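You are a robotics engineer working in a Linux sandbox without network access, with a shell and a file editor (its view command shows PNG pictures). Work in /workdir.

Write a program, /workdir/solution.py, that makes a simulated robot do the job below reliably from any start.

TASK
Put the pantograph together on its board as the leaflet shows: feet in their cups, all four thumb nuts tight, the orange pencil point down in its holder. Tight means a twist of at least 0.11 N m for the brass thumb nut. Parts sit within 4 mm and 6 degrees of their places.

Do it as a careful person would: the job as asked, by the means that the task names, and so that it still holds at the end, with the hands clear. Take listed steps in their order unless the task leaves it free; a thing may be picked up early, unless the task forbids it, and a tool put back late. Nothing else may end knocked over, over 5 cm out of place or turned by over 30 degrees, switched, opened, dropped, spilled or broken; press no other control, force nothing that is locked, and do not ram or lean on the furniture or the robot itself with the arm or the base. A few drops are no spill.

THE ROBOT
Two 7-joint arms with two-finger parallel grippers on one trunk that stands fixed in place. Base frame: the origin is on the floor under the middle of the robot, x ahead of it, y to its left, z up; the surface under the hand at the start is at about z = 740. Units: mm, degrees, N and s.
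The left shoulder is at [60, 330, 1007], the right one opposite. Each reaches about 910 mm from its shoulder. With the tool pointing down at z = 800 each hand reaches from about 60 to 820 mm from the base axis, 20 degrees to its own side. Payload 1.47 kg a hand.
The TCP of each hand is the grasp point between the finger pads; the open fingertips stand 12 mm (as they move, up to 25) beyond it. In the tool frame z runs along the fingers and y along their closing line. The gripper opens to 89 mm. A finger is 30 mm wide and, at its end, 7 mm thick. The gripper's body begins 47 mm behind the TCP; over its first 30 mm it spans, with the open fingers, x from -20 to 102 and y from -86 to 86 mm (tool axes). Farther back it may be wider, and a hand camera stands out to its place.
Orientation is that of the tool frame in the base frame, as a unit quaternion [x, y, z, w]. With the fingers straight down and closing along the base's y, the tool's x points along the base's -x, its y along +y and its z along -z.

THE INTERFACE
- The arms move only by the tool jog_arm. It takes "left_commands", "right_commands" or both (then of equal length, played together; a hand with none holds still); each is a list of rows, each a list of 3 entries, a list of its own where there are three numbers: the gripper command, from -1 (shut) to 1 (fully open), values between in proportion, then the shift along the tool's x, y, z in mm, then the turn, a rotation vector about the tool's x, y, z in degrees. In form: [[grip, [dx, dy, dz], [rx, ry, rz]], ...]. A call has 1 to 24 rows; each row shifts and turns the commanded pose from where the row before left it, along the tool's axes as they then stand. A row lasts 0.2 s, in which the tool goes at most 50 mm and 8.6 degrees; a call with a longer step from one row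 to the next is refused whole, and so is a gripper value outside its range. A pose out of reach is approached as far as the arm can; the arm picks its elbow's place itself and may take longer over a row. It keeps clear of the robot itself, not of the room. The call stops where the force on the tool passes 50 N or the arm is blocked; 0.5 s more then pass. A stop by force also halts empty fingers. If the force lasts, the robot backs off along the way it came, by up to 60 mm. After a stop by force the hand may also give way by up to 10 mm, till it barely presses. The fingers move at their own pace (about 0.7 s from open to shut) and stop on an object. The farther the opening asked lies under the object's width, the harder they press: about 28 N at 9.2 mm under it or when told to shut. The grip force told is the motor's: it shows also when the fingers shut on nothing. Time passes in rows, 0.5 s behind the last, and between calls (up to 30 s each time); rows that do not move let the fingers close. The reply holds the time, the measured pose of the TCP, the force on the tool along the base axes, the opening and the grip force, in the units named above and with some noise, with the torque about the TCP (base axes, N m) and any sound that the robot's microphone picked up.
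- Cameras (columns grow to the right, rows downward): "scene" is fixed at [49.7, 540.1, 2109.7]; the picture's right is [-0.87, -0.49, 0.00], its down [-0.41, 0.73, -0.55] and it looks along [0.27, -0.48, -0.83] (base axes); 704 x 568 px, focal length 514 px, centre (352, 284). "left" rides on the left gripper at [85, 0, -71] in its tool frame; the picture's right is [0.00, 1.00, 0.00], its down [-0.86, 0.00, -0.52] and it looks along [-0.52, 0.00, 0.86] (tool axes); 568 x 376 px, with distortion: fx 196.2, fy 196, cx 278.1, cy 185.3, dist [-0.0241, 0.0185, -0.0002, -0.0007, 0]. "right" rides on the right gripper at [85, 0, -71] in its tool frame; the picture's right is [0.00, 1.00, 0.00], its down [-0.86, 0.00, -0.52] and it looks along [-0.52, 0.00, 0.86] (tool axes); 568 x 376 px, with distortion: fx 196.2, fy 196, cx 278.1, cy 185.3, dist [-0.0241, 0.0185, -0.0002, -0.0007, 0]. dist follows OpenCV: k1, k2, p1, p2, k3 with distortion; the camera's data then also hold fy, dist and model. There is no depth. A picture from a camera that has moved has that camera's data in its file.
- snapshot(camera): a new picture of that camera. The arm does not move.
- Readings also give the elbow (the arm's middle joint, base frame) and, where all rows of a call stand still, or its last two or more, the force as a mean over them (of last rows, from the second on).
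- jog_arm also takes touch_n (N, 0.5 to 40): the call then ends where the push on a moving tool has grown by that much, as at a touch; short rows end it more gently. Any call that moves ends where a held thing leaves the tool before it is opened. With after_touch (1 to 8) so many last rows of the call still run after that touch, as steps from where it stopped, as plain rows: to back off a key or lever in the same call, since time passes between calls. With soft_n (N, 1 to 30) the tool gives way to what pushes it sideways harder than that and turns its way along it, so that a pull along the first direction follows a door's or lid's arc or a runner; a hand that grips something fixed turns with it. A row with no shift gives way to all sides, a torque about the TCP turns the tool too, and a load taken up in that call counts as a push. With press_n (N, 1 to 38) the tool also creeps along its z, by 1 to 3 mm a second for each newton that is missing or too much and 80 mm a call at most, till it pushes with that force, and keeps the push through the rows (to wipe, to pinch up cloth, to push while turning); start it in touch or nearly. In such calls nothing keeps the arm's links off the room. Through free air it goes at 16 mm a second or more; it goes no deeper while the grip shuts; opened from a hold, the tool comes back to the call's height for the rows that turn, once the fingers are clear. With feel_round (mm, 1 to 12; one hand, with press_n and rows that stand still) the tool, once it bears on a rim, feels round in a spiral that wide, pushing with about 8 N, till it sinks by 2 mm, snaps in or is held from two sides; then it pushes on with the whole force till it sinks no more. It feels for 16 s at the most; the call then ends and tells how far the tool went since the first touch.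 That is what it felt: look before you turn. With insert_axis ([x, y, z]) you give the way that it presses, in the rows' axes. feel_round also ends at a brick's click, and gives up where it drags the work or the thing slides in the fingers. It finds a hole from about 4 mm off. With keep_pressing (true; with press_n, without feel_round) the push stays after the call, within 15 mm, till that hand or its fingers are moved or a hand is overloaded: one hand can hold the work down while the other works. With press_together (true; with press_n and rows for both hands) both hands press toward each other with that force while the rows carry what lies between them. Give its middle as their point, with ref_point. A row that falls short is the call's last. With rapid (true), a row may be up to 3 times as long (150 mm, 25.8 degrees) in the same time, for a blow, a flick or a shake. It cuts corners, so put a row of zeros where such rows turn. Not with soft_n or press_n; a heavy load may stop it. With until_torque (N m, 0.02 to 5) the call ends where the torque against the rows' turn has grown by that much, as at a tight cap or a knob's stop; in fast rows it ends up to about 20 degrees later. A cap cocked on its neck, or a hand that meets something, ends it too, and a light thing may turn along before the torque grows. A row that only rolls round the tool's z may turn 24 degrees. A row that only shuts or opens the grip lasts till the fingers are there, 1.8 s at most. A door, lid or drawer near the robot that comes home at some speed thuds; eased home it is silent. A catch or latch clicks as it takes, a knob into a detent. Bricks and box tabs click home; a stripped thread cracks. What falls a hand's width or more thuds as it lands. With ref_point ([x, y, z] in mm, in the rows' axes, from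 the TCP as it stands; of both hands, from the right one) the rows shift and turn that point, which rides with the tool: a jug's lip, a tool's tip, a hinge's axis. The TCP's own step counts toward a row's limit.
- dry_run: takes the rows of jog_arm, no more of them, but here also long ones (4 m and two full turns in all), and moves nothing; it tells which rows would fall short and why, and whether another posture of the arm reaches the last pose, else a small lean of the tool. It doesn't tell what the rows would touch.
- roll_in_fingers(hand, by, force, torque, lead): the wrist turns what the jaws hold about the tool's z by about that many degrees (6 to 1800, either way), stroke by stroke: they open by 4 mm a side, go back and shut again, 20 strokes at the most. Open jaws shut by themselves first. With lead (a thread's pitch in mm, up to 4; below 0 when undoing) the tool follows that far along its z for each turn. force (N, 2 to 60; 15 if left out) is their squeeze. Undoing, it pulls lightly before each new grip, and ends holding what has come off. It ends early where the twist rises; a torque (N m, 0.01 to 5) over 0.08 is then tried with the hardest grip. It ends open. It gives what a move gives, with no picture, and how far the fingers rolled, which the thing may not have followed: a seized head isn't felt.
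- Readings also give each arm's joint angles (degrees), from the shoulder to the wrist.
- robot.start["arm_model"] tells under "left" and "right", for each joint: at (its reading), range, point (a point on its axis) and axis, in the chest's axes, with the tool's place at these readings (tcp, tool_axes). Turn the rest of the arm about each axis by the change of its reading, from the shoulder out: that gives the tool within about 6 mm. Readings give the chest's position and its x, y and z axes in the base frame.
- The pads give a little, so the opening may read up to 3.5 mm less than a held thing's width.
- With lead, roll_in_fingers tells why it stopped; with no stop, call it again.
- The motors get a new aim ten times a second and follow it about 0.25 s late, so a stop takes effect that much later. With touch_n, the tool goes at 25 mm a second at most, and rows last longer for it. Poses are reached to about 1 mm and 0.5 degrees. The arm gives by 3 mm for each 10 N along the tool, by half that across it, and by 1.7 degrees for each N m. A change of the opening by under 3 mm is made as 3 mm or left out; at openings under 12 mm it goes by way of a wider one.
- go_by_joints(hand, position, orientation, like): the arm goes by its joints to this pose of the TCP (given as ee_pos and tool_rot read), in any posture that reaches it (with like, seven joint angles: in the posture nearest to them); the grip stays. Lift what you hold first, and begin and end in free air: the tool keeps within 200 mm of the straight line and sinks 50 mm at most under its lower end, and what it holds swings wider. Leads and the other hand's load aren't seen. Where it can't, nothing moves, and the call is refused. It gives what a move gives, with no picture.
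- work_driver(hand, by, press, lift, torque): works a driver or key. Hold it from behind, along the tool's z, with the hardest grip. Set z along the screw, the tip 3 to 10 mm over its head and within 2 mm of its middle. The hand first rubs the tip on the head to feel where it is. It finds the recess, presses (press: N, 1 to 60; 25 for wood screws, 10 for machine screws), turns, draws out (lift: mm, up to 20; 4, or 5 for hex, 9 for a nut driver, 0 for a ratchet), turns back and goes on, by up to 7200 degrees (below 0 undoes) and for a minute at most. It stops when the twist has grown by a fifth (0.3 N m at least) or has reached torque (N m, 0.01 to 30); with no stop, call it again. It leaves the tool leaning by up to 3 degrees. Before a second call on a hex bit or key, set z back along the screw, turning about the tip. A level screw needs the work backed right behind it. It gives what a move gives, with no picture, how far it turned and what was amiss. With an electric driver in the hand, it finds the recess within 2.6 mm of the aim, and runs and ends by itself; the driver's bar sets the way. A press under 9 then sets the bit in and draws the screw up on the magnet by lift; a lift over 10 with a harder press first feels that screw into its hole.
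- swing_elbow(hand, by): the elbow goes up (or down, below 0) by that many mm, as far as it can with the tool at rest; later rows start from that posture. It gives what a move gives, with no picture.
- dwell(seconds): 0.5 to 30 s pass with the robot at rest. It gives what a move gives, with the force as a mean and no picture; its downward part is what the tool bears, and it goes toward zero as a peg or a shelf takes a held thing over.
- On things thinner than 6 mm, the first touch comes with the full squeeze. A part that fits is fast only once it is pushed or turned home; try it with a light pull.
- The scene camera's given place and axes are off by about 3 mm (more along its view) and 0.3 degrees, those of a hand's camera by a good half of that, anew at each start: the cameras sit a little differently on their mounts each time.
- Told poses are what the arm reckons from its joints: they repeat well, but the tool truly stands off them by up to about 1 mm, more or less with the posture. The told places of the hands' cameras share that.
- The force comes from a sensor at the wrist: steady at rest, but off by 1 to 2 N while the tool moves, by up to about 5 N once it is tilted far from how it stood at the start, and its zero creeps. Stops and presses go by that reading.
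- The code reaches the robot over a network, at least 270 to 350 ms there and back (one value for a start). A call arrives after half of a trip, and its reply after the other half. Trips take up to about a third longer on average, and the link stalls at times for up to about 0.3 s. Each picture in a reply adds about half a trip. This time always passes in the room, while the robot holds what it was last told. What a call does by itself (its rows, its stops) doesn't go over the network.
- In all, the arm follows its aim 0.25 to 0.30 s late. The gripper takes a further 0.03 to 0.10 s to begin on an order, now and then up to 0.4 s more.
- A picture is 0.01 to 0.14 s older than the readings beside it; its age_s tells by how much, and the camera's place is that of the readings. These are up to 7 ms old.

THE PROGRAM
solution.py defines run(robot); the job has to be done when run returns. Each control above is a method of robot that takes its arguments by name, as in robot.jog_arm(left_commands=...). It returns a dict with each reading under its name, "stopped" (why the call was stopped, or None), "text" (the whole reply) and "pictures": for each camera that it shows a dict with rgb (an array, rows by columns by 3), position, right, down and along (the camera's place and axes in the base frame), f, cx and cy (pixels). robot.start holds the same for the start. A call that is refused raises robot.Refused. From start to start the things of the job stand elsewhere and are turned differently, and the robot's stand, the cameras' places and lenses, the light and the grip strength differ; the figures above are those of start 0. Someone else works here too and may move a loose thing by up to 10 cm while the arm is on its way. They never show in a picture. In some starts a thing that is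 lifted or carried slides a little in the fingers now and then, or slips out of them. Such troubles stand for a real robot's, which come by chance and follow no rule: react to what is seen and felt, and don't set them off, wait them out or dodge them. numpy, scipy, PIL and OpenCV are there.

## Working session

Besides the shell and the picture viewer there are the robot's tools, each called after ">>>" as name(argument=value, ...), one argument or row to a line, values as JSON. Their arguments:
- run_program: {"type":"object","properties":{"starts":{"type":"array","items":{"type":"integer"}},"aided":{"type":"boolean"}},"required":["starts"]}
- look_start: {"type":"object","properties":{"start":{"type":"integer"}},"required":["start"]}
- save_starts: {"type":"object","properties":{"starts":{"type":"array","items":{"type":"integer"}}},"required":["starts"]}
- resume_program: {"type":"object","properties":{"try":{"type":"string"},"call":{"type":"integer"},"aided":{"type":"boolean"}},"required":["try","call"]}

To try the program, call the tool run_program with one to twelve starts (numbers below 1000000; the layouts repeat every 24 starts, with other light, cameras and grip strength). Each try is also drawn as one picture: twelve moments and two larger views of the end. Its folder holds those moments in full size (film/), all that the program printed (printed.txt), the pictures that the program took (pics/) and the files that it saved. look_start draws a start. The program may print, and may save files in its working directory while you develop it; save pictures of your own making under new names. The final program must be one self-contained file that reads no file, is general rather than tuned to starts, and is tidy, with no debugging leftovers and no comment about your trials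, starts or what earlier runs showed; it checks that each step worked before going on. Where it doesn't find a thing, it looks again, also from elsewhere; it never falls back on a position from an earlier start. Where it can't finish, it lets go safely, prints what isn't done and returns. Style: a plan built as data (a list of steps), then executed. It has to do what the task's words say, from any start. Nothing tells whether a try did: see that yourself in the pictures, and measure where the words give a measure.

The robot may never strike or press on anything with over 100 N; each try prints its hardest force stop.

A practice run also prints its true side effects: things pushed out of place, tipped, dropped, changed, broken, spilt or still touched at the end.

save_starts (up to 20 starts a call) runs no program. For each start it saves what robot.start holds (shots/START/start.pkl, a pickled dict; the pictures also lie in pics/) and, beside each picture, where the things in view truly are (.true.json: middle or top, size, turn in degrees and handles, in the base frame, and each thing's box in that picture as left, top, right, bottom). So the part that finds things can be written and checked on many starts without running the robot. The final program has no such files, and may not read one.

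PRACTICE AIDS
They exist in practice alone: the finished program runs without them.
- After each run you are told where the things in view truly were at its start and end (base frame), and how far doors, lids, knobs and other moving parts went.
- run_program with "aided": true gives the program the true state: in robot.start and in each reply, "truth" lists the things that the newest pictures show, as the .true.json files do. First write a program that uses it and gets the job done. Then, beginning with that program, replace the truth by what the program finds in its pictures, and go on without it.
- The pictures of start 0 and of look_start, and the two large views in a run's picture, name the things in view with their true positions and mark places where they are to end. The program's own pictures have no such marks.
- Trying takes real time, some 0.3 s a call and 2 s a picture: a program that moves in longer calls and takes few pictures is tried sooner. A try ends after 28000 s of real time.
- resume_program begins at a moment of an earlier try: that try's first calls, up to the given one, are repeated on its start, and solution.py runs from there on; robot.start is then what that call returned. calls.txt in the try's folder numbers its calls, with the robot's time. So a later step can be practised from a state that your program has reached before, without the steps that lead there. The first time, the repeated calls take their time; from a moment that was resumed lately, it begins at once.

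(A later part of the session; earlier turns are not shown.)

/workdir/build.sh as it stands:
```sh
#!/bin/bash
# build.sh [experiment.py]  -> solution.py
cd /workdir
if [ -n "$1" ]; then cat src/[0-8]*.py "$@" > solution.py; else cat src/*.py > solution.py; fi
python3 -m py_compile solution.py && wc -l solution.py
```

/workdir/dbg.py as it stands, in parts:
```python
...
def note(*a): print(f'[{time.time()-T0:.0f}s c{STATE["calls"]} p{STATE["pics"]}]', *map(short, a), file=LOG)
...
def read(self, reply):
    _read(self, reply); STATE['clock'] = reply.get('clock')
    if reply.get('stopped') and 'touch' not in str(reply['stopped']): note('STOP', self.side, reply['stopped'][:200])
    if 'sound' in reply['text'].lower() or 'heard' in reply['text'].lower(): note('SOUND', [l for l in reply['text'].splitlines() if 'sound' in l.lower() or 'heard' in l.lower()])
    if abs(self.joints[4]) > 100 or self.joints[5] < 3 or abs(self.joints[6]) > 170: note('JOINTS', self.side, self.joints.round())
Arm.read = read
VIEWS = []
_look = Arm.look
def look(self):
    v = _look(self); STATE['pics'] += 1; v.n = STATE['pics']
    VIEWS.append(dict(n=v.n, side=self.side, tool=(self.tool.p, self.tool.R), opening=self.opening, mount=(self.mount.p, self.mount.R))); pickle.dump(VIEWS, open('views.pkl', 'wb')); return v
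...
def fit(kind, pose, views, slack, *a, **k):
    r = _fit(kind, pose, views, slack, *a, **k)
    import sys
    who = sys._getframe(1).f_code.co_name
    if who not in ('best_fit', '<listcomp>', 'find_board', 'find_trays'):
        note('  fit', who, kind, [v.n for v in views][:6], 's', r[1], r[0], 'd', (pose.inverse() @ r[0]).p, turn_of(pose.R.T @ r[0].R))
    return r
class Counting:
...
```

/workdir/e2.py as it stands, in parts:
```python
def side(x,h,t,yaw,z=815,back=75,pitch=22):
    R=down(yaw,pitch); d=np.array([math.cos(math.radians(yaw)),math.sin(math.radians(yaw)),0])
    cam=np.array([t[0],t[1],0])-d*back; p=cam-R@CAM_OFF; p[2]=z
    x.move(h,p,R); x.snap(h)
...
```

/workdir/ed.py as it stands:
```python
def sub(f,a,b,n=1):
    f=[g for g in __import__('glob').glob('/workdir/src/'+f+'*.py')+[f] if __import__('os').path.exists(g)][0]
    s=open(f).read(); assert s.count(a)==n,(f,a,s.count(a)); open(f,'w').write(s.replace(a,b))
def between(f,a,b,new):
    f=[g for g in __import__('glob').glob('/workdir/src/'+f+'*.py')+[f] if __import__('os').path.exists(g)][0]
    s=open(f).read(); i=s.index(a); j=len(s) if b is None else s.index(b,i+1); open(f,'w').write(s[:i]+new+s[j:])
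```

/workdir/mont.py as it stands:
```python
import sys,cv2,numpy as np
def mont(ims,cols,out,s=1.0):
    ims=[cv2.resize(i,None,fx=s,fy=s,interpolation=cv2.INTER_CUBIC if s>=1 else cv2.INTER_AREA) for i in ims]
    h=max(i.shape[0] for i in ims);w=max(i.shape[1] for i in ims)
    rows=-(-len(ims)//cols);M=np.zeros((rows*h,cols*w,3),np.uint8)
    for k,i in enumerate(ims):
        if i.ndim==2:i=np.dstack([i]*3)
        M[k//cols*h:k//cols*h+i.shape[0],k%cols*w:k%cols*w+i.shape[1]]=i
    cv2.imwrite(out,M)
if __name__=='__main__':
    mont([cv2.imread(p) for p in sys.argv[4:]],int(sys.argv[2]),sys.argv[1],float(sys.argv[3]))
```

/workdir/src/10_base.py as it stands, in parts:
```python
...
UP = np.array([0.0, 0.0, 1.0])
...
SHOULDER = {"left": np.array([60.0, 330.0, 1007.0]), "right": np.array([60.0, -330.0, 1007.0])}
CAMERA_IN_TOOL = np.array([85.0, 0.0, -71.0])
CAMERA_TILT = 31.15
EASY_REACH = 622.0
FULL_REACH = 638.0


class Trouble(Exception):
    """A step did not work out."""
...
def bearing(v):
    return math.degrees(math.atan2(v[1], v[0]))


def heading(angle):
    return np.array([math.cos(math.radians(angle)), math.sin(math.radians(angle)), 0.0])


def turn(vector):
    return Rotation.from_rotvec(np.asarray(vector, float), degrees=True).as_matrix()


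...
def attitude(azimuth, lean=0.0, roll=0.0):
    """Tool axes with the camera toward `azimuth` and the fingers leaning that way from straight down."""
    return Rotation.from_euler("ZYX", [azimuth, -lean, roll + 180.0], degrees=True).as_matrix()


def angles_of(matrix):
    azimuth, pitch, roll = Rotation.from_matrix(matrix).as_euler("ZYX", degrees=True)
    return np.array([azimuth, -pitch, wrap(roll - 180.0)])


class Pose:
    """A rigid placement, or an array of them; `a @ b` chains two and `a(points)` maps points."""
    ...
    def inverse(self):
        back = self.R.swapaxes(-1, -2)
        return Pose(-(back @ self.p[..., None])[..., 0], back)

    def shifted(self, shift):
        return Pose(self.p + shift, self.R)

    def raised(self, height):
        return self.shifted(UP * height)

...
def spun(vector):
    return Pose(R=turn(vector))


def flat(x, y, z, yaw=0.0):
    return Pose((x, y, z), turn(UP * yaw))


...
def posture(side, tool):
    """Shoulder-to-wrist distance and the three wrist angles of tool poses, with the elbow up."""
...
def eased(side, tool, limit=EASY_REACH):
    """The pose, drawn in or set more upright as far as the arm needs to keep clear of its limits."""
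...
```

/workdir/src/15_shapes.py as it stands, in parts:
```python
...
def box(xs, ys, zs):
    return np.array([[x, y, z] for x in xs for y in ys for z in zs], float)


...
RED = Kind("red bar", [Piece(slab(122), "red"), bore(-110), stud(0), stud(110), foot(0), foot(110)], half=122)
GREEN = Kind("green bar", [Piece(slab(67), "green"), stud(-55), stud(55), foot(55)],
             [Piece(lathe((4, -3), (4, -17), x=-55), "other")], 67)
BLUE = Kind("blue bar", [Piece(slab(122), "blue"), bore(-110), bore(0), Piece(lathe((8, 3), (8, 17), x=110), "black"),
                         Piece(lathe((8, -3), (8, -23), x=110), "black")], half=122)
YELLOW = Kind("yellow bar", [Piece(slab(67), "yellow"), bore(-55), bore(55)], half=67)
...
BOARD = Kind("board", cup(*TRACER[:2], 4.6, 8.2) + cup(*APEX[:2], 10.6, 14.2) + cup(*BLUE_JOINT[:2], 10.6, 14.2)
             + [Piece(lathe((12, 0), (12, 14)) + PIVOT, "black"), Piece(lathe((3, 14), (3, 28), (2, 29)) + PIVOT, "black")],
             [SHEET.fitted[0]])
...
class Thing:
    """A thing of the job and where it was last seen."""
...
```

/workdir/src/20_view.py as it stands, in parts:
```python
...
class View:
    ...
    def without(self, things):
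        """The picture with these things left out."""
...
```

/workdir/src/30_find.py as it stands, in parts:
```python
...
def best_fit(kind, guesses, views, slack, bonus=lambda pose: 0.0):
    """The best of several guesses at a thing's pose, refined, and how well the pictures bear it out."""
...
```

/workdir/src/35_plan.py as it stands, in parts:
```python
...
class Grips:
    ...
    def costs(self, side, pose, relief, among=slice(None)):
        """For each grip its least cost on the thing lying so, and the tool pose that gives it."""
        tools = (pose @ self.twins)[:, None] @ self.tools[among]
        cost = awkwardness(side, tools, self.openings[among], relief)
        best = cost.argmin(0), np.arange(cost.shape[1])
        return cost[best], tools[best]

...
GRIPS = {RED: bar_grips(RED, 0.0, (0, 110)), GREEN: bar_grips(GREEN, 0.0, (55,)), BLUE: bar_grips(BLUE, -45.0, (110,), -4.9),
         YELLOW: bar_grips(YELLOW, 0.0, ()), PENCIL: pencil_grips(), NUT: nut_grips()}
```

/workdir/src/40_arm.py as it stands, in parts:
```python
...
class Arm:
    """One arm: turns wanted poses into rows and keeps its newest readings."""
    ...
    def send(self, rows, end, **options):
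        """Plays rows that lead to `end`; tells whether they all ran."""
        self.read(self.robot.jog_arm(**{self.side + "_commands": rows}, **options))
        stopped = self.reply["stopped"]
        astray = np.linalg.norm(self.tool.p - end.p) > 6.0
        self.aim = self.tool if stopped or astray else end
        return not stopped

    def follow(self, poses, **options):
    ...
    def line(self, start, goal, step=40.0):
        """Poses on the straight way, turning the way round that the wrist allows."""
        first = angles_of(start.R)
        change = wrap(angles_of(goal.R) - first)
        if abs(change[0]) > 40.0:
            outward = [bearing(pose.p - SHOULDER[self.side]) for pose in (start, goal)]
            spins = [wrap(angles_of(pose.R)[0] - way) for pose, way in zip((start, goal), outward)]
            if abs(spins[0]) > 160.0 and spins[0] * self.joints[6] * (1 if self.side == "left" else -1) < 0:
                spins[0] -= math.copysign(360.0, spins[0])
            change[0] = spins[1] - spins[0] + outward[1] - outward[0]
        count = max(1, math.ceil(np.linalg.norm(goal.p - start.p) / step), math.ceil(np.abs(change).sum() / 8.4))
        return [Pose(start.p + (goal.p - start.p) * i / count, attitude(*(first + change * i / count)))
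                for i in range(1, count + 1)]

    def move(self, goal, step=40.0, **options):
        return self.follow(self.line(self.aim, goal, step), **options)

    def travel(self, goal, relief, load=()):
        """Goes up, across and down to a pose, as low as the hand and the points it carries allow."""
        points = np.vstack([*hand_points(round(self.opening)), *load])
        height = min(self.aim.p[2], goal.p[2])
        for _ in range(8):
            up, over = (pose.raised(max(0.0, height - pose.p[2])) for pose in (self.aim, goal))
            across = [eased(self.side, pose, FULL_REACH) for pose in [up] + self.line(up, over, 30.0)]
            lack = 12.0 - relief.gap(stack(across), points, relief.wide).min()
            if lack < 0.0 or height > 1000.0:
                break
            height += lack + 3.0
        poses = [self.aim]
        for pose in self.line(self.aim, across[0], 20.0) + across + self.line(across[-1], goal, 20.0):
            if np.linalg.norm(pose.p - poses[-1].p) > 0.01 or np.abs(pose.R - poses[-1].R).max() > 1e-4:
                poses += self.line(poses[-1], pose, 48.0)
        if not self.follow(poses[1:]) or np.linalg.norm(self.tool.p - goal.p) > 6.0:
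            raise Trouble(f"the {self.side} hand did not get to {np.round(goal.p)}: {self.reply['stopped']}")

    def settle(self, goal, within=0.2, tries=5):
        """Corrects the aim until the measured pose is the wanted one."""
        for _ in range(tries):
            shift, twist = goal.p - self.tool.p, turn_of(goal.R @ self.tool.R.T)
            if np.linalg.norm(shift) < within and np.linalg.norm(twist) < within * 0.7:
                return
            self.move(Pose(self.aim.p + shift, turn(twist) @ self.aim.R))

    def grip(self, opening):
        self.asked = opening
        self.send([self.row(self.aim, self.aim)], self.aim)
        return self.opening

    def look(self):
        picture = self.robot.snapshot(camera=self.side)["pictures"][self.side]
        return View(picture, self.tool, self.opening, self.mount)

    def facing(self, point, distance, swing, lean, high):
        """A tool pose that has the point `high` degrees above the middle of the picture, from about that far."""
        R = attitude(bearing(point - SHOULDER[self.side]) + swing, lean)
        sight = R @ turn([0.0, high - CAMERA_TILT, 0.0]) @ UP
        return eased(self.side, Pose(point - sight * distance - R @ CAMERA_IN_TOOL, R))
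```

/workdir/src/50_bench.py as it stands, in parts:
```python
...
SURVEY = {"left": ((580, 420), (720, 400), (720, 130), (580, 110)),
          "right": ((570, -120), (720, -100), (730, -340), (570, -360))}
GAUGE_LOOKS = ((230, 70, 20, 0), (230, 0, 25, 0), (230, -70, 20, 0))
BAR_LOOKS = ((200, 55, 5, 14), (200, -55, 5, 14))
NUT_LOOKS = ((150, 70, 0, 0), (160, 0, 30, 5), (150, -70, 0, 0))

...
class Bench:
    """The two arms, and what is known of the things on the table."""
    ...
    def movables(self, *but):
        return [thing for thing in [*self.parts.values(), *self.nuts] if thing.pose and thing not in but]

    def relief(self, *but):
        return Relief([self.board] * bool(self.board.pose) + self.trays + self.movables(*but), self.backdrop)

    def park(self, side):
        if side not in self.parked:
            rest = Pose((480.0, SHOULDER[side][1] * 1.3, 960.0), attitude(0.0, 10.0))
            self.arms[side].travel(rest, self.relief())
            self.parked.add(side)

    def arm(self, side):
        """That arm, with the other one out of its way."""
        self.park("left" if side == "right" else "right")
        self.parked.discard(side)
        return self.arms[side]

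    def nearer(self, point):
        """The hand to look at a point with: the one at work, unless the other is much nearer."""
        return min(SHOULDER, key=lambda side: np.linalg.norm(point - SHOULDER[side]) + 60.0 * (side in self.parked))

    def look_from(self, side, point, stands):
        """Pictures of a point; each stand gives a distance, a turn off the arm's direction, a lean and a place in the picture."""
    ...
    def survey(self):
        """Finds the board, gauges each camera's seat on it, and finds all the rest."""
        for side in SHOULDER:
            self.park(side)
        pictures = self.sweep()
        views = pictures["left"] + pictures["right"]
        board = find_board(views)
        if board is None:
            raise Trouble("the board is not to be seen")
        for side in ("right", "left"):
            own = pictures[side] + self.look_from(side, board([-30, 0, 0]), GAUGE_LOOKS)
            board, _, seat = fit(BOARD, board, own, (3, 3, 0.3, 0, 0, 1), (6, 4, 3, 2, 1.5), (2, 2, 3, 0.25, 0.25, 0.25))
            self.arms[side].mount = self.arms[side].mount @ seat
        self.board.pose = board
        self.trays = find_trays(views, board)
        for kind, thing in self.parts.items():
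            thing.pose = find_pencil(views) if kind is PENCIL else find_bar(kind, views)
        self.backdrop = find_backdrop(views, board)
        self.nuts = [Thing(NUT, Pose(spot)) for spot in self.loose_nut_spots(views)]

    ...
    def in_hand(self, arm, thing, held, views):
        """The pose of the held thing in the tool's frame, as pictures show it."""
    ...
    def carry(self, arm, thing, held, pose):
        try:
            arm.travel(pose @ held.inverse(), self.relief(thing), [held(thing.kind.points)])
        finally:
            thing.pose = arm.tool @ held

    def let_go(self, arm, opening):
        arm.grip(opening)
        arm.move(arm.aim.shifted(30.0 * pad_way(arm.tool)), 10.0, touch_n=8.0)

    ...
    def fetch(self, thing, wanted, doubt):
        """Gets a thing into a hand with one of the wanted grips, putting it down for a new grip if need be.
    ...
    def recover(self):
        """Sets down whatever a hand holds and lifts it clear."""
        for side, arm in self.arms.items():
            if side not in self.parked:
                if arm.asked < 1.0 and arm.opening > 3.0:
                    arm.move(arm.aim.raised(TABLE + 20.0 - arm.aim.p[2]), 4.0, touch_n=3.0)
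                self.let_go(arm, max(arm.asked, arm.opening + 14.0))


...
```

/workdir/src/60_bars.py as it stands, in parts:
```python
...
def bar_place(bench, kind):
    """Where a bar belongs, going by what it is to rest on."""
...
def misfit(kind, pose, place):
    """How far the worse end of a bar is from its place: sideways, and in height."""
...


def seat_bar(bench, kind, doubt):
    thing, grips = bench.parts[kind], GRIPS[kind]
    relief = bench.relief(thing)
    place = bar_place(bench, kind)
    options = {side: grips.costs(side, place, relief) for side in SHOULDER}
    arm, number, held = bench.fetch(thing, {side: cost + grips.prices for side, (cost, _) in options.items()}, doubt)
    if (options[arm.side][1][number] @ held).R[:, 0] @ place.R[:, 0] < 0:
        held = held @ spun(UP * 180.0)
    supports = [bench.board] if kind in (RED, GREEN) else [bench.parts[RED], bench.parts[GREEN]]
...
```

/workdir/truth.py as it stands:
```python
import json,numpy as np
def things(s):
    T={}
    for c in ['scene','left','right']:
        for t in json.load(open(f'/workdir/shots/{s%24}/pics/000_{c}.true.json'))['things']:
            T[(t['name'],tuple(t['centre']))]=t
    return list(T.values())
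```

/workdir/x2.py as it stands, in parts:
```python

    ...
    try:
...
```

View /workdir/runs/013_start1/film.png

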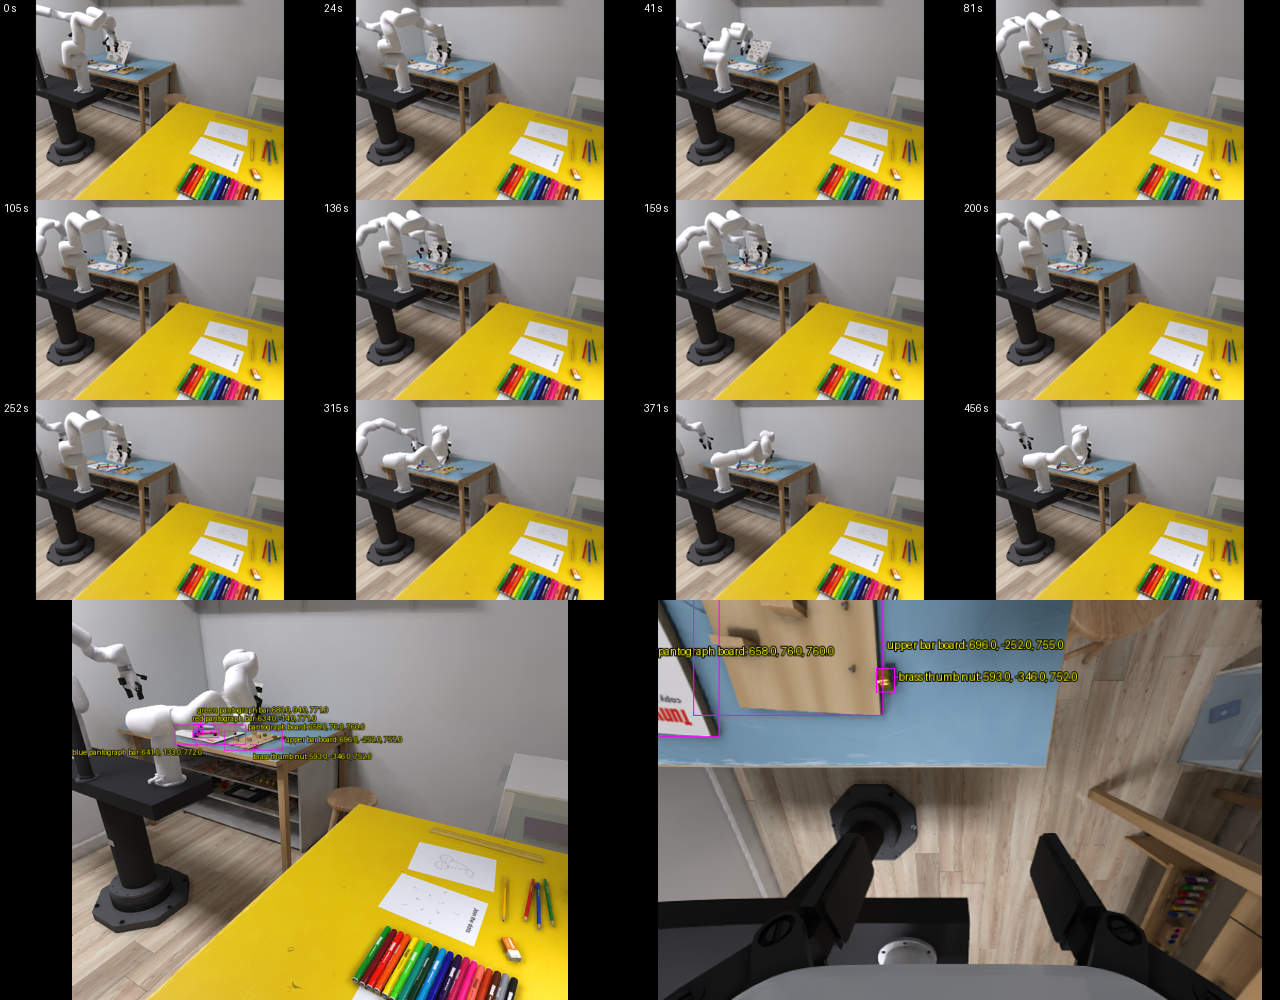

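```bash
cd /workdir; python - <<'EOF'
from ed import *
sub('dbg.py',"Arm.read = read\n","""    print(STATE['calls'], self.side[0], self.tool.p.round(), angles_of(self.tool.R).round(), 'J', self.joints.round(), 'E', np.round(reply[self.side + '_elbow']), 'P', np.round(posture(self.side, self.tool)), 'w', self.opening, 'F', self.force, self.torque, file=JLOG)
JLOG = open('joints.txt', 'a', buffering=1)
Arm.read = read
""")
EOF
cat > x3.py <<'EOF'

def run(robot):
    robot=Counting(robot); arm=Arm(robot,'right'); arm.asked=0.0
    print(robot.start['arm_model']['right'] if 'arm_model' in robot.start else None)
    goal=Pose([585,127,837],attitude(38.7,10))
    for p in arm.line(arm.aim.raised(837-arm.aim.p[2]),goal,30.0):
        arm.move(eased('right',p,FULL_REACH))
    print(arm.reply['text'])
EOF
./build.sh dbg.py x3.py
```

```text
1353 solution.py
```

>>> resume_program(
  try="013_start1",
  call=160,
)

```text
start 1: the program ran to its end; ended at 283 s after 3 calls; force stops 0; side effects: pg blue is still touched; picture: runs/014_start1/film.png
truly, at the start (base frame, mm): pantograph board middle [658.0, 76.0, 760.0], turned 87.0 degrees; red pantograph bar middle [668.0, 425.0, 768.0], turned -10.0 degrees; green pantograph bar middle [619.0, 354.0, 768.0], turned -7.0 degrees; blue pantograph bar middle [627.0, -192.0, 770.0], turned -11.0 degrees; yellow pantograph bar middle [696.0, -252.0, 773.0], turned -3.0 degrees; jumbo pencil middle [688.0, 483.0, 801.0], turned -100.0 degrees; brass thumb nut middle [819.0, -375.0, 748.0], turned 16.0 degrees; brass thumb nut middle [593.0, -346.0, 752.0], turned 5.0 degrees; brass thumb nut middle [778.0, -267.0, 757.0], turned 25.0 degrees; brass thumb nut middle [773.0, -343.0, 757.0], turned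 -10.0 degrees; upper bar board middle [696.0, -252.0, 755.0], turned -93.0 degrees
truly, at the end (base frame, mm): pantograph board middle [658.0, 76.0, 760.0], turned 87.0 degrees; red pantograph bar middle [634.0, -15.0, 771.0], turned 136.0 degrees; green pantograph bar middle [680.0, 94.0, 771.0], turned 135.0 degrees; blue pantograph bar middle [657.0, 109.0, 813.0], turned 38.0 degrees; yellow pantograph bar middle [696.0, -252.0, 773.0], turned -3.0 degrees; jumbo pencil middle [688.0, 483.0, 801.0], turned -100.0 degrees; brass thumb nut middle [819.0, -375.0, 748.0], turned 16.0 degrees; brass thumb nut middle [593.0, -346.0, 752.0], turned 5.0 degrees; brass thumb nut middle [778.0, -267.0, 757.0], turned 25.0 degrees; brass thumb nut middle [773.0, -343.0, 757.0], turned -10.0 degrees; lower bar board middle [668.0, 425.0, 765.0], turned -100.0 degrees; pink mailer front wall middle [830.0, 60.0, 561.0], turned to 0.0 degrees (shut 90.0, open 0.0); upper bar board middle [696.0, -252.0, 755.0], turned -93.0 degrees; pantograph leaflet middle [1003.0, 116.0, 873.0], turned -104.0 degrees
truly, parts that move: pink mailer front wall turns from 90 (shut) to 0 (open) degrees: 0 at the start, 0 to 0 on the way, 0 at the end
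{'at': [73.03, -24.7, -57.58, 122.66, -21.65, 72.44, -155.16], 'range': [[-175.0, 175.0], [-116.0, 118.0], [-175.0, 175.0], [-3.0, 181.0], [-175.0, 175.0], [-95.0, 178.0], [-175.0, 175.0]], 'point': [[60.0, -330.0, 0.0], [60.0, -330.0, 0.0], [24.3, -447.1, 266.2], [74.1, -435.6, 277.9], [402.2, -315.4, 243.3], [402.2, -315.4, 243.3], [471.2, -283.4, 146.3]], 'axis': [[0.0, 0.0, 1.0], [-0.9565, 0.2919, 0.0], [-0.122, -0.3997, 0.9085], [-0.2889, 0.89, 0.3528], [0.8653, 0.4004, -0.3016], [-0.4197, 0.9077, 0.001], [-0.0003, 0.001, -1.0]], 'slides': [False, False, False, False, False, False, False], 'tcp': [471.1, -283.2, -3.5], 'tool_axes': [[-1.0, 0.0005, 0.0003], [0.0005, 1.0, 0.001], [-0.0003, 0.001, -1.0]]}
clock: 283.1
left_ee_pos: [480.6, 429.3, 959.6]
left_tool_rot: [0.996, 0.0, 0.085, -0.002]
left_force: [-0.5, 0.2, -0.3]
left_ft_torque: [-0.03, -0.08, 0.01]
left_grip_width: 88.3
left_gripper_force: 0.1
left_joint angles: [15.0, -14.9, -27.7, 134.8, -6.6, 49.1, -8.6]
left_elbow: [36.9, 361.1, 1302.1]
right_ee_pos: [620.4, 79.7, 837.2]
right_tool_rot: [0.94, 0.33, 0.083, -0.027]
right_force: [0.2, 0.3, -1.0]
right_ft_torque: [-0.07, 0.06, 0.0]
right_grip_width: 20.1
right_gripper_force: 28.3
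right_joint angles: [175.4, -81.3, -91.7, 71.6, -86.2, 82.4, 28.5]
right_elbow: [353.0, -301.0, 1050.1]
right hand out of reach, approached as far as the arm can: row 1 (row 1: joint 1 at its end (1 is at the shoulder); short by 29.0 mm and 0.0 degrees)
right joints allow a turn about the tool's z of: [140.0, -200.0]
chest position: [-0.1, 0.0, 1006.9]
chest axes: [[1.0, 0.0, 0.0], [0.0, 1.0, 0.0], [0.0, 0.0, 1.0]]
```

```bash
cd /workdir; cut -c1-150 runs/014*/joints.txt
```

```text
0 r [624.  76. 837.] [39. 10. -0.] J [175. -82. -90.  71. -87.  84.  27.] E [ 354. -301. 1045.] P [582.   1.  50.  -4.] w 20.1 F [ 0.4  0.4 -1. ] [-0.
1 r [623.  78. 836.] [39. 10. -0.] J [176. -82. -90.  71. -87.  84.  27.] E [ 354. -300. 1046.] P [582.   1.  50.  -4.] w 20.1 F [ 0.3  0.4 -0.8] [-0.
2 r [621.  79. 836.] [39. 10. -0.] J [175. -82. -90.  72. -87.  83.  28.] E [ 354. -302. 1046.] P [579.   0.  48.  -3.] w 20.1 F [ 0.2  0.4 -0.7] [-0.
3 r [620.  80. 837.] [39. 10. -0.] J [175. -81. -92.  72. -86.  82.  28.] E [ 353. -301. 1050.] P [580.   0.  49.  -3.] w 20.1 F [ 0.2  0.3 -1. ] [-0.
```

```bash
cd /workdir; cat > x3.py <<'EOF'

def run(robot):
    robot=Counting(robot); bench=Bench(robot)
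    for side,s in (('right',1),('left',-1)):
        arm=bench.arms[side]
        rest = Pose((480.0, SHOULDER[side][1] * 1.3, 960.0), attitude(0.0, 10.0)); b=bearing(rest.p-SHOULDER[side])
        r=robot.go_by_joints(hand=side,position=rest.p.tolist(),orientation=Rotation.from_matrix(rest.R).as_quat().tolist(),like=[s*b,-15,0,135,0,49,s*b])
        arm.read(r); arm.aim=rest; print([l for l in r['text'].splitlines() if ':' not in l[:22]], r['clock'])
    bench.parked={'left','right'}
    side='right'; arm=bench.arm(side); rel=bench.relief()
    for k in range(2):
        for x,y in SURVEY[side]:
            arm.travel(arm.facing(np.array([x,y,740.]),310,-bearing([x, y] - SHOULDER[side][:2]),CAMERA_TILT,0),rel)
        for st in GAUGE_LOOKS: arm.travel(arm.facing(np.array([650,70,790.]),*st),rel)
        for p in (Pose([581,-182,880],attitude(-10,10)),Pose([585,127,880],attitude(38,10)),Pose([560,-100,880],attitude(140,0)),Pose([560,-400,880],attitude(-140,0)),Pose([700,-300,880],attitude(-70,30)),Pose([640,50,880],attitude(100,30))):
            arm.travel(eased(side,p),rel)
        bench.parked.discard(side); bench.park(side)
EOF
./build.sh dbg.py x3.py
```

```text
1362 solution.py
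```

>>> run_program(
  starts=[1],
)

```text
start 1: the program ran to its end; ended at 119 s after 34 calls; force stops 0; side effects: none; picture: runs/015_start1/film.png
truly, at the start (base frame, mm): pantograph board middle [658.0, 76.0, 760.0], turned 87.0 degrees; red pantograph bar middle [668.0, 425.0, 768.0], turned -10.0 degrees; green pantograph bar middle [619.0, 354.0, 768.0], turned -7.0 degrees; blue pantograph bar middle [627.0, -192.0, 770.0], turned -11.0 degrees; yellow pantograph bar middle [696.0, -252.0, 773.0], turned -3.0 degrees; jumbo pencil middle [688.0, 483.0, 801.0], turned -100.0 degrees; brass thumb nut middle [819.0, -375.0, 748.0], turned 16.0 degrees; brass thumb nut middle [593.0, -346.0, 752.0], turned 5.0 degrees; brass thumb nut middle [778.0, -267.0, 757.0], turned 25.0 degrees; brass thumb nut middle [773.0, -343.0, 757.0], turned -10.0 degrees; upper bar board middle [696.0, -252.0, 755.0], turned -93.0 degrees
truly, at the end (base frame, mm): pantograph board middle [658.0, 76.0, 760.0], turned 87.0 degrees; red pantograph bar middle [668.0, 425.0, 768.0], turned -10.0 degrees; green pantograph bar middle [619.0, 354.0, 768.0], turned -7.0 degrees; blue pantograph bar middle [627.0, -192.0, 770.0], turned -11.0 degrees; yellow pantograph bar middle [696.0, -252.0, 773.0], turned -3.0 degrees; jumbo pencil middle [688.0, 483.0, 801.0], turned -100.0 degrees; brass thumb nut middle [819.0, -375.0, 748.0], turned 16.0 degrees; brass thumb nut middle [593.0, -346.0, 752.0], turned 5.0 degrees; brass thumb nut middle [778.0, -267.0, 757.0], turned 25.0 degrees; brass thumb nut middle [773.0, -343.0, 757.0], turned -10.0 degrees; lower bar board middle [668.0, 425.0, 765.0], turned -100.0 degrees; upper bar board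 middle [696.0, -252.0, 755.0], turned -93.0 degrees
truly, parts that move: pink mailer front wall turns from 90 (shut) to 0 (open) degrees: 0 at the start, 0 to 0 on the way, 0 at the end
[] 3.6
[] 7.3
```

```bash
cd /workdir; cut -d'w' -f1 runs/015*/joints.txt | tr -s ' ' | tr -d '.'
```

```text
0 l [ 440 142 1049] [180 -0 0] J [ 41 -11 -13 115 -3 76 -152] E [ 63 343 1304] P [452 0 76 154] 
0 r [ 471 -284 1004] [180 0 -0] J [ 73 -25 -58 123 -22 72 -155] E [ 74 -436 1285] P [ 416 0 68 -174] 
1 r [ 480 -429 960] [-0 10 0] J [-12 -14 -2 135 2 49 -16] E [ 43 -329 1304] P [365 3 49 -16] 
2 l [480 429 960] [ 0 10 0] J [-12 -13 -3 135 2 49 -16] E [ 43 329 1304] P [365 -3 49 16] 
3 r [ 534 -119 946] [-0 31 0] J [ -9 -4 34 135 -29 23 51] E [ 85 -304 1302] P [366 -34 24 55] 
4 r [ 684 -100 945] [ 0 31 0] J [ -6 25 32 101 -45 34 53] E [ 228 -320 1253] P [497 -24 28 41] 
5 r [ 695 -339 945] [ 0 31 0] J [-38 20 39 113 -27 22 18] E [ 189 -389 1269] P [456 2 19 -3] 
6 r [ 534 -360 945] [ 0 30 0] J [-44 -16 42 145 34 20 -29] E [ 52 -274 1299] P [310 6 17 -10] 
7 r [647 54 920] [104 20 0] J [ 6 55 43 58 -16 70 -68] E [ 316 -269 1146] P [620 21 71 -83] 
8 r [632 57 919] [34 25 0] J [ 17 31 21 94 -18 32 11] E [ 240 -257 1233] P [528 0 31 -0] 
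9 r [634 72 921] [-36 20 0] J [ 42 47 -2 58 -19 70 83] E [ 248 -163 1167] P [619 -21 71 83] 
10 r [ 581 -182 881] [-10 10 -0] J [ 16 14 1 118 -8 40 33] E [ 175 -296 1280] P [442 -7 40 32] 
11 r [586 127 881] [38 10 -0] J [ 32 44 14 72 -13 56 10] E [ 256 -194 1184] P [589 -1 55 4] 
12 r [ 560 -100 880] [140 -0 0] J [ -7 24 36 105 -17 56 -104] E [ 222 -318 1256] P [ 489 0 54 -115] 
13 r [ 560 -294 908] [-41 -0 0] J [ -5 10 9 115 -2 55 47] E [ 161 -330 1287] P [451 0 55 45] 
14 r [ 560 -400 881] [-140 -0 -0] J [ -4 12 -4 117 1 51 131] E [ 173 -342 1282] P [445 0 51 132] 
15 r [ 700 -300 880] [-70 30 -0] J [ 10 35 2 86 -37 60 102] E [ 269 -292 1216] P [552 -35 59 101] 
16 r [641 50 896] [100 30 0] J [-11 61 62 72 -26 59 -61] E [ 331 -334 1129] P [592 33 61 -90] 
17 r [641 50 880] [100 30 0] J [-11 62 61 73 -26 57 -61] E [ 334 -334 1124] P [589 34 59 -91] 
18 r [ 479 -429 960] [-0 10 0] J [-132 26 123 134 -26 53 6] E [ 23 -438 1282] P [364 3 49 -16] 
19 r [ 534 -119 945] [-0 31 -0] J [-119 4 145 134 -38 26 58] E [ 97 -325 1302] P [367 -34 24 55] 
20 r [ 684 -101 944] [-0 31 -0] J [-134 -24 153 104 -4 26 27] E [ 189 -230 1256] P [498 -24 28 41] 
21 r [ 694 -340 945] [-0 31 0] J [-147 -19 145 113 26 22 -20] E [ 190 -281 1270] P [456 1 20 -2] 
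22 r [ 534 -360 946] [-0 30 -0] J [-146 16 141 146 -22 18 12] E [ 43 -381 1300] P [309 5 16 -9] 
23 r [647 54 920] [104 20 0] J [-136 -53 145 55 48 80 -92] E [ 267 -172 1150] P [620 20 72 -83] 
24 r [633 56 919] [34 25 0] J [-105 -42 127 91 49 42 -28] E [ 158 -128 1202] P [528 0 31 0] 
25 r [635 72 920] [-36 20 0] J [-109 -66 110 56 42 77 58] E [ 196 -86 1110] P [619 -21 71 83] 
26 r [ 582 -183 880] [-10 10 -0] J [-98 -38 106 115 43 51 -1] E [ 135 -144 1227] P [442 -8 40 33] 
27 r [586 127 880] [38 10 -0] J [-108 -54 129 70 44 64 -17] E [ 180 -99 1152] P [589 -1 55 4] 
28 r [ 560 -101 880] [140 -0 0] J [-118 -27 137 104 21 57 -129] E [ 169 -201 1252] P [ 490 -0 55 -115] 
29 r [ 559 -295 908] [-42 -0 0] J [-106 -39 97 113 42 68 16] E [ 162 -163 1231] P [449 0 55 45] 
30 r [ 559 -401 881] [-140 0 0] J [-119 -55 92 112 58 76 94] E [ 223 -144 1172] P [445 -0 51 133] 
31 r [ 700 -302 880] [-70 30 -0] J [-120 -67 104 86 40 61 58] E [ 241 -117 1110] P [551 -35 59 101] 
32 r [642 49 896] [100 30 0] J [-136 -47 148 70 56 71 -99] E [ 256 -179 1173] P [591 33 61 -90] 
33 r [642 49 881] [100 30 0] J [-136 -48 149 71 57 69 -100] E [ 258 -176 1168] P [588 34 59 -91] 
34 r [ 479 -430 961] [-0 10 -0] J [-139 22 129 135 -20 52 2] E [ 25 -414 1290] P [364 3 49 -16] 
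```

```bash
cd /workdir; cat > t12.py <<'EOF'
from dev import *
def raw_facing(point,distance,swing,lean,high):
    R = attitude(bearing(point - SHOULDER['right']) + swing, lean); sight = R @ turn([0.0, high - CAMERA_TILT, 0.0]) @ UP
    return Pose(point - sight * distance - R @ CAMERA_IN_TOOL, R)
for st in ((200,55,48,14),(200,45,48,14),(200,40,50,14),(200,55,-5,5),(200,90,0,5),(200,70,-5,8),(150,70,0,0),(160,50,45,14),(160,0,45,14),(160,0,0,0)):
    print(st, 'z',round(raw_facing(np.array([600,-330,765.]),*st).p[2]),[np.round(posture('right',raw_facing(np.array([60+r,-330,765.]),*st))[:3]).astype(int).tolist() for r in (480,560,640,720,800,860)])
EOF
python t12.py
```

```text
(200, 55, 48, 14) z 826 [[346, 68, 53], [410, 69, 52], [475, 67, 52], [542, 63, 53], [610, 57, 58], [660, 50, 67]]
(200, 45, 48, 14) z 826 [[305, 79, 46], [371, 80, 44], [438, 78, 43], [505, 73, 43], [572, 66, 45], [622, 58, 49]]
(200, 40, 50, 14) z 822 [[286, 88, 45], [353, 89, 42], [421, 87, 40], [488, 82, 39], [554, 74, 40], [604, 66, 42]]
(200, 55, -5, 5) z 873 [[440, -5, 53], [518, -5, 60], [596, -4, 70], [674, -4, 90], [753, -4, 89], [812, -4, 88]]
(200, 90, 0, 5) z 874 [[420, 0, 49], [497, 0, 54], [575, 0, 63], [654, 0, 87], [733, 0, 86], [792, 0, 85]]
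(200, 70, -5, 8) z 878 [[430, -6, 52], [508, -5, 58], [585, -5, 68], [664, -5, 89], [743, -5, 88], [802, -5, 88]]
(150, 70, 0, 0) z 822 [[406, 0, 41], [486, 0, 47], [565, 0, 57], [645, 0, 77], [724, 0, 82], [784, 0, 82]]
(160, 50, 45, 14) z 796 [[333, 78, 44], [400, 77, 43], [466, 73, 43], [533, 66, 44], [601, 58, 48], [652, 47, 60]]
(160, 0, 45, 14) z 796 [[275, 180, 19], [355, 180, 15], [435, 180, 8], [515, 0, 0], [595, 0, 12], [655, 0, 34]]
(160, 0, 0, 0) z 831 [[408, 0, 42], [487, 0, 48], [566, 0, 58], [646, 0, 78], [725, 0, 83], [785, 0, 82]]
```

```bash
cd /workdir; python - <<'EOF'
from ed import *
sub('50','BAR_LOOKS = ((200, 55, 5, 14), (200, -55, 5, 14))','BAR_LOOKS = ((215, 50, 46, 14), (215, -50, 46, 14))')
sub('50','NUT_LOOKS = ((150, 70, 0, 0), (160, 0, 30, 5), (150, -70, 0, 0))','NUT_LOOKS = ((175, 55, 44, 10), (160, 0, 0, 0), (175, -55, 44, 10))')
sub('40','''            if abs(spins[0]) > 160.0 and spins[0] * self.joints[6] * (1 if self.side == "left" else -1) < 0:
                spins[0] -= math.copysign(360.0, spins[0])
''','')
sub('40','''            raise Trouble(f"the {self.side} hand did not get to {np.round(goal.p)}: {self.reply['stopped']}")
''','''            raise Trouble(f"the {self.side} hand did not get to {np.round(goal.p)}: {self.reply['stopped']}")
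        self.tidy()

    def jump(self, goal):
        """Goes by the joints, high over the table, into the posture with the elbow on top."""
        mirror = 1.0 if self.side == "right" else -1.0
        _, twist, bend, spin = posture(self.side, goal)
        like = [mirror * bearing(goal.p - SHOULDER[self.side]), 15.0, 0.0, 110.0, mirror * twist, bend, mirror * spin]
        self.read(self.robot.go_by_joints(hand=self.side, position=goal.p.tolist(), like=[float(angle) for angle in like],
                                          orientation=Rotation.from_matrix(goal.R).as_quat().tolist()))
        self.aim = goal
        self.resync()

    def resync(self):
        if self.reply["stopped"] or np.linalg.norm(self.tool.p - self.aim.p) > 6.0:
            self.aim = self.tool

    def tidy(self):
        """Brings the elbow back on top: rows let it drift, until the shoulder runs out of travel."""
        aim = self.aim
        if 20.0 < abs(self.joints[2]) < 75.0 and self.joints[1] > 12.0:
            self.read(self.robot.swing_elbow(hand=self.side, by=250.0))
            self.resync()
        elif abs(self.joints[2]) > 20.0:
            self.move(eased(self.side, aim.raised(max(0.0, SAFE_HEIGHT - aim.p[2]))))
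            self.jump(self.aim)
            self.move(aim, 25.0)
''')
sub('40','''        stopped = self.reply["stopped"]
        astray = np.linalg.norm(self.tool.p - end.p) > 6.0
        self.aim = self.tool if stopped or astray else end
        return not stopped
''','''        self.aim = end
        self.resync()
        return not self.reply["stopped"]
''')
sub('40','''        height = min(self.aim.p[2], goal.p[2])
''','''        self.tidy()
        height = min(self.aim.p[2], goal.p[2])
''')
sub('40','''    def grip(self, opening):''','''    def lower(self, height, force=3.0):
        """Goes gently down to that height, on past what only rubs; gives how far above it the hand ends."""
        for _ in range(5):
            before = self.tool.p[2]
            if self.move(self.aim.raised(height - self.aim.p[2]), 1.5, touch_n=force) or before - self.tool.p[2] < 1.0:
                break
        return self.tool.p[2] - height

    def grip(self, opening):''')
sub('10','FULL_REACH = 638.0\n','FULL_REACH = 638.0\nSAFE_HEIGHT = 940.0\n')
sub('50','''            rest = Pose((480.0, SHOULDER[side][1] * 1.3, 960.0), attitude(0.0, 10.0))
            self.arms[side].travel(rest, self.relief())
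''','''            self.arms[side].travel(REST[side], self.relief())
''')
sub('50','''        for side in SHOULDER:
            self.park(side)
        pictures''','''        for side, arm in self.arms.items():
            arm.jump(REST[side])
            self.parked.add(side)
        pictures''')
sub('50','GAUGE_LOOKS = ','''REST = {"left": Pose((550, 520, SAFE_HEIGHT), attitude(20, 5)), "right": Pose((550, -520, SAFE_HEIGHT), attitude(-20, 5))}
GAUGE_LOOKS = ''')
between('60','def seat_bar',None,'''def search_pattern(spacing):
    """Sideways offsets to try one after the other, the first of them none."""
    return [np.zeros(3)] + [spacing * heading(angle) for angle in (0, 180, 90, 270)] + [
        1.5 * spacing * heading(angle) for angle in (45, 225, 135, 315)]


def sight_supports(bench, supports, views, carried=lambda view: []):
    """Fits the things that a part is to go on to pictures from the hand that brings it."""
    for support in supports:
        shown = [view.without([thing for thing in bench.movables() if thing not in supports] + carried(view)) for view in views]
        pose, share = fit(support.kind, support.pose, shown, (1, 1, 0, 0, 0, 0.3), (3, 2, 1.5, 1.5))
        if share > 0.4:
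            support.pose = pose


def check_bar(bench, kind):
    """Looks whether a bar sits in its place."""
    thing = bench.parts[kind]
    place = bar_place(bench, kind)
    views = bench.look_from(bench.nearer(place.p), place.p, BAR_LOOKS)
    board, _ = fit(BOARD, bench.board.pose, [view.without(bench.movables()) for view in views], (1, 1, 1, 0, 0, 0.3), (3, 2, 1.5))
    above = [bench.parts[other] for other in (BLUE, YELLOW) if other is not kind] + bench.nuts
    pose, share = best_fit(kind, [place @ spun(UP * 180.0 * (place.R[:, 0] @ thing.pose.R[:, 0] < 0)), thing.pose],
                           [view.without(above) for view in views], (3, 3, 3, 2, 3, 2))
    thing.pose = bench.board.pose @ board.inverse() @ pose
    aside, high = misfit(kind, thing.pose, place)
    note("check", kind.name, share, aside, high, place.inverse()(thing.pose(box((12.0 - kind.half, kind.half - 12.0), (0,), (0,)))).ravel(), board.p - bench.board.pose.p)
    if share < 0.4 or aside > 2.5 or high > 2.2:
        raise Trouble(f"the {kind.name} does not sit in its place")
    thing.pose = flat(*thing.pose.p[:2], place.p[2], thing.pose.yaw)


def seat_bar(bench, kind, doubt):
    thing, grips = bench.parts[kind], GRIPS[kind]
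    place = bar_place(bench, kind)
    options = {side: grips.costs(side, place, bench.relief(thing)) for side in SHOULDER}
    arm, number, held = bench.fetch(thing, {side: cost + grips.prices for side, (cost, _) in options.items()}, doubt)
    if (options[arm.side][1][number] @ held).R[:, 0] @ place.R[:, 0] < 0:
        held = held @ spun(UP * 180.0)
    supports = [bench.board] if kind in (RED, GREEN) else [bench.parts[RED], bench.parts[GREEN]]
    clear = 3.0 + {RED: 15.0, GREEN: 3.0, BLUE: 18.0, YELLOW: 18.0}[kind]
    views = []
    for aside in (-30.0, 30.0):
        bench.carry(arm, thing, held, (place @ Pose([0.0, aside, 0.0])).raised(clear + 22.0))
        views.append(arm.look())
    held = bench.in_hand(arm, thing, held, views)
    thing.pose, pose = None, thing.pose
    sight_supports(bench, supports, views, lambda view: [Thing(kind, view.tool @ held)])
    thing.pose, place = pose, bar_place(bench, kind)
    arm.move((place @ held.inverse()).raised(clear + 22.0))
    for offset in search_pattern(1.3):
        tool = (place @ held.inverse()).shifted(place.R @ offset)
        arm.move(tool.raised(clear), 6.0)
        arm.settle(tool.raised(clear))
        left = arm.lower(tool.p[2] - 2.0)
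        f = arm.force, arm.torque
        held = bench.in_hand(arm, thing, held, [arm.look()])
        note("seat", kind.name, offset, left - 2.0, misfit(kind, thing.pose, place), arm.tool.p - tool.p, *f)
        if misfit(kind, thing.pose, place)[1] < min(4.0, clear - 3.6):
            break
        arm.move(arm.aim.raised(clear + 4.0), 4.0)
    else:
        raise Trouble(f"the {kind.name} does not go down in its place")
    bench.let_go(arm, grips.openings[number])
    check_bar(bench, kind)
''')
EOF
./build.sh dbg.py x2.py
cat > lg.sh <<'EOF'
#!/bin/bash
# lg.sh runprefix [pattern]
for r in /workdir/runs/$1*; do echo "== ${r##*/} $(tail -1 $r/log.txt | cut -d']' -f1)"; grep -E "${2:-seat [a-z]* bar|check|RETRY|relay|SOUND|JOINTS|STOP}" $r/log.txt | grep -v "changed by as much" | grep -v "  fit" | cut -c1-200; done
EOF
chmod +x lg.sh
```

```text
1430 solution.py
```

>>> run_program(
  starts=[1,5,3,19],
)

```text
start 1: the program ran to its end; ended at 191 s after 82 calls; force stops 0; side effects: none; picture: runs/016_start1/film.png
truly, at the start (base frame, mm): pantograph board middle [658.0, 76.0, 760.0], turned 87.0 degrees; red pantograph bar middle [668.0, 425.0, 768.0], turned -10.0 degrees; green pantograph bar middle [619.0, 354.0, 768.0], turned -7.0 degrees; blue pantograph bar middle [627.0, -192.0, 770.0], turned -11.0 degrees; yellow pantograph bar middle [696.0, -252.0, 773.0], turned -3.0 degrees; jumbo pencil middle [688.0, 483.0, 801.0], turned -100.0 degrees; brass thumb nut middle [819.0, -375.0, 748.0], turned 16.0 degrees; brass thumb nut middle [593.0, -346.0, 752.0], turned 5.0 degrees; brass thumb nut middle [778.0, -267.0, 757.0], turned 25.0 degrees; brass thumb nut middle [773.0, -343.0, 757.0], turned -10.0 degrees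; upper bar board middle [696.0, -252.0, 755.0], turned -93.0 degrees
truly, at the end (base frame, mm): pantograph board middle [658.0, 76.0, 760.0], turned 87.0 degrees; red pantograph bar middle [668.0, 425.0, 768.0], turned -10.0 degrees; green pantograph bar middle [619.0, 354.0, 768.0], turned -7.0 degrees; blue pantograph bar middle [627.0, -192.0, 770.0], turned -11.0 degrees; yellow pantograph bar middle [696.0, -252.0, 773.0], turned -3.0 degrees; jumbo pencil middle [688.0, 483.0, 801.0], turned -100.0 degrees; brass thumb nut middle [593.0, -346.0, 752.0], turned 5.0 degrees; brass thumb nut middle [778.0, -267.0, 757.0], turned 25.0 degrees; brass thumb nut middle [773.0, -343.0, 757.0], turned -10.0 degrees; lower bar board middle [668.0, 425.0, 765.0], turned -100.0 degrees; upper bar board middle [696.0, -252.0, 755.0], turned -93.0 degrees
truly, parts that move: pink mailer front wall turns from 90 (shut) to 0 (open) degrees: 0 at the start, 0 to 0 on the way, 0 at the end
gave up

start 5: the program ran to its end; ended at 593 s after 333 calls; force stops 0; side effects: none; picture: runs/016_start5/film.png
truly, at the start (base frame, mm): pantograph board middle [717.0, 89.0, 760.0], turned -88.0 degrees; red pantograph bar middle [727.0, 450.0, 768.0], turned 0.0 degrees; green pantograph bar middle [708.0, 365.0, 764.0], turned 169.0 degrees; blue pantograph bar middle [735.0, -150.0, 770.0], turned 0.0 degrees; yellow pantograph bar middle [735.0, -210.0, 773.0], turned 0.0 degrees; jumbo pencil middle [737.0, 511.0, 801.0], turned -90.0 degrees; brass thumb nut middle [596.0, -335.0, 748.0], turned -21.0 degrees; brass thumb nut middle [713.0, -313.0, 752.0], turned 175.0 degrees; brass thumb nut middle [617.0, -212.0, 757.0], turned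 -164.0 degrees; brass thumb nut middle [883.0, -244.0, 752.0], turned -117.0 degrees; upper bar board middle [735.0, -210.0, 755.0], turned -90.0 degrees
truly, at the end (base frame, mm): pantograph board middle [717.0, 89.0, 760.0], turned -88.0 degrees; red pantograph bar middle [733.0, 181.0, 771.0], turned -40.0 degrees; green pantograph bar middle [696.0, 70.0, 771.0], turned -40.0 degrees; blue pantograph bar middle [738.0, 34.0, 772.0], turned -136.0 degrees; yellow pantograph bar middle [693.0, 143.0, 775.0], turned 43.0 degrees; jumbo pencil middle [737.0, 511.0, 801.0], turned -90.0 degrees; brass thumb nut middle [596.0, -335.0, 748.0], turned -21.0 degrees; brass thumb nut middle [713.0, -313.0, 752.0], turned 175.0 degrees; brass thumb nut middle [617.0, -212.0, 757.0], turned -164.0 degrees; brass thumb nut middle [883.0, -244.0, 752.0], turned -117.0 degrees; lower bar board middle [727.0, 450.0, 765.0], turned -90.0 degrees; upper bar board middle [735.0, -210.0, 755.0], turned -90.0 degrees

start 3: the program ran to its end; ended at 203 s after 88 calls; force stops 0; side effects: none; picture: runs/016_start3/film.png
truly, at the start (base frame, mm): pantograph board middle [726.0, 65.0, 760.0], turned -91.0 degrees; red pantograph bar middle [699.0, 375.0, 768.0], turned 2.0 degrees; green pantograph bar middle [701.0, 315.0, 768.0], turned 2.0 degrees; blue pantograph bar middle [816.0, -200.0, 767.0], turned 2.0 degrees; yellow pantograph bar middle [685.0, -260.0, 773.0], turned 0.0 degrees; jumbo pencil middle [706.0, 436.0, 801.0], turned -88.0 degrees; brass thumb nut middle [571.0, -362.0, 752.0], turned 0.0 degrees; brass thumb nut middle [623.0, -374.0, 748.0], turned -174.0 degrees; brass thumb nut middle [546.0, -256.0, 757.0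], turned 83.0 degrees; brass thumb nut middle [670.0, -361.0, 752.0], turned -1.0 degrees; upper bar board middle [685.0, -260.0, 755.0], turned -90.0 degrees
truly, at the end (base frame, mm): pantograph board middle [726.0, 65.0, 760.0], turned -91.0 degrees; red pantograph bar middle [699.0, 375.0, 768.0], turned 2.0 degrees; green pantograph bar middle [701.0, 315.0, 768.0], turned 2.0 degrees; blue pantograph bar middle [816.0, -200.0, 767.0], turned 2.0 degrees; yellow pantograph bar middle [685.0, -260.0, 773.0], turned 0.0 degrees; jumbo pencil middle [706.0, 436.0, 801.0], turned -88.0 degrees; brass thumb nut middle [571.0, -362.0, 752.0], turned 0.0 degrees; brass thumb nut middle [623.0, -374.0, 748.0], turned -174.0 degrees; brass thumb nut middle [546.0, -256.0, 757.0], turned 83.0 degrees; brass thumb nut middle [670.0, -361.0, 752.0], turned -1.0 degrees; lower bar board middle [699.0, 375.0, 765.0], turned -88.0 degrees; upper bar board middle [685.0, -260.0, 755.0], turned -90.0 degrees
gave up

start 19: the program ran to its end; ended at 178 s after 81 calls; force stops 0; side effects: none; picture: runs/016_start19/film.png
truly, at the start (base frame, mm): pantograph board middle [686.0, -32.0, 760.0], turned 176.0 degrees; red pantograph bar middle [711.0, 353.0, 768.0], turned 5.0 degrees; green pantograph bar middle [689.0, 247.0, 764.0], turned 157.0 degrees; blue pantograph bar middle [685.0, -250.0, 770.0], turned 0.0 degrees; yellow pantograph bar middle [685.0, -310.0, 773.0], turned 0.0 degrees; jumbo pencil middle [715.0, 414.0, 801.0], turned -85.0 degrees; brass thumb nut middle [822.0, -424.0, 748.0], turned 75.0 degrees; brass thumb nut middle [724.0, -387.0, 757.0], turned 146.0 degrees; brass thumb nut middle [589.0, -339.0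, 757.0], turned 88.0 degrees; brass thumb nut middle [535.0, -364.0, 752.0], turned 90.0 degrees; upper bar board middle [685.0, -310.0, 755.0], turned -90.0 degrees
truly, at the end (base frame, mm): pantograph board middle [686.0, -32.0, 760.0], turned 176.0 degrees; red pantograph bar middle [711.0, 353.0, 768.0], turned 5.0 degrees; green pantograph bar middle [689.0, 247.0, 764.0], turned 157.0 degrees; blue pantograph bar middle [685.0, -250.0, 770.0], turned 0.0 degrees; yellow pantograph bar middle [685.0, -310.0, 773.0], turned 0.0 degrees; jumbo pencil middle [715.0, 414.0, 801.0], turned -85.0 degrees; brass thumb nut middle [724.0, -387.0, 757.0], turned 146.0 degrees; brass thumb nut middle [589.0, -339.0, 757.0], turned 88.0 degrees; brass thumb nut middle [535.0, -364.0, 752.0], turned 90.0 degrees; lower bar board middle [711.0, 353.0, 765.0], turned -85.0 degrees; upper bar board middle [685.0, -310.0, 755.0], turned -90.0 degrees
gave up
```

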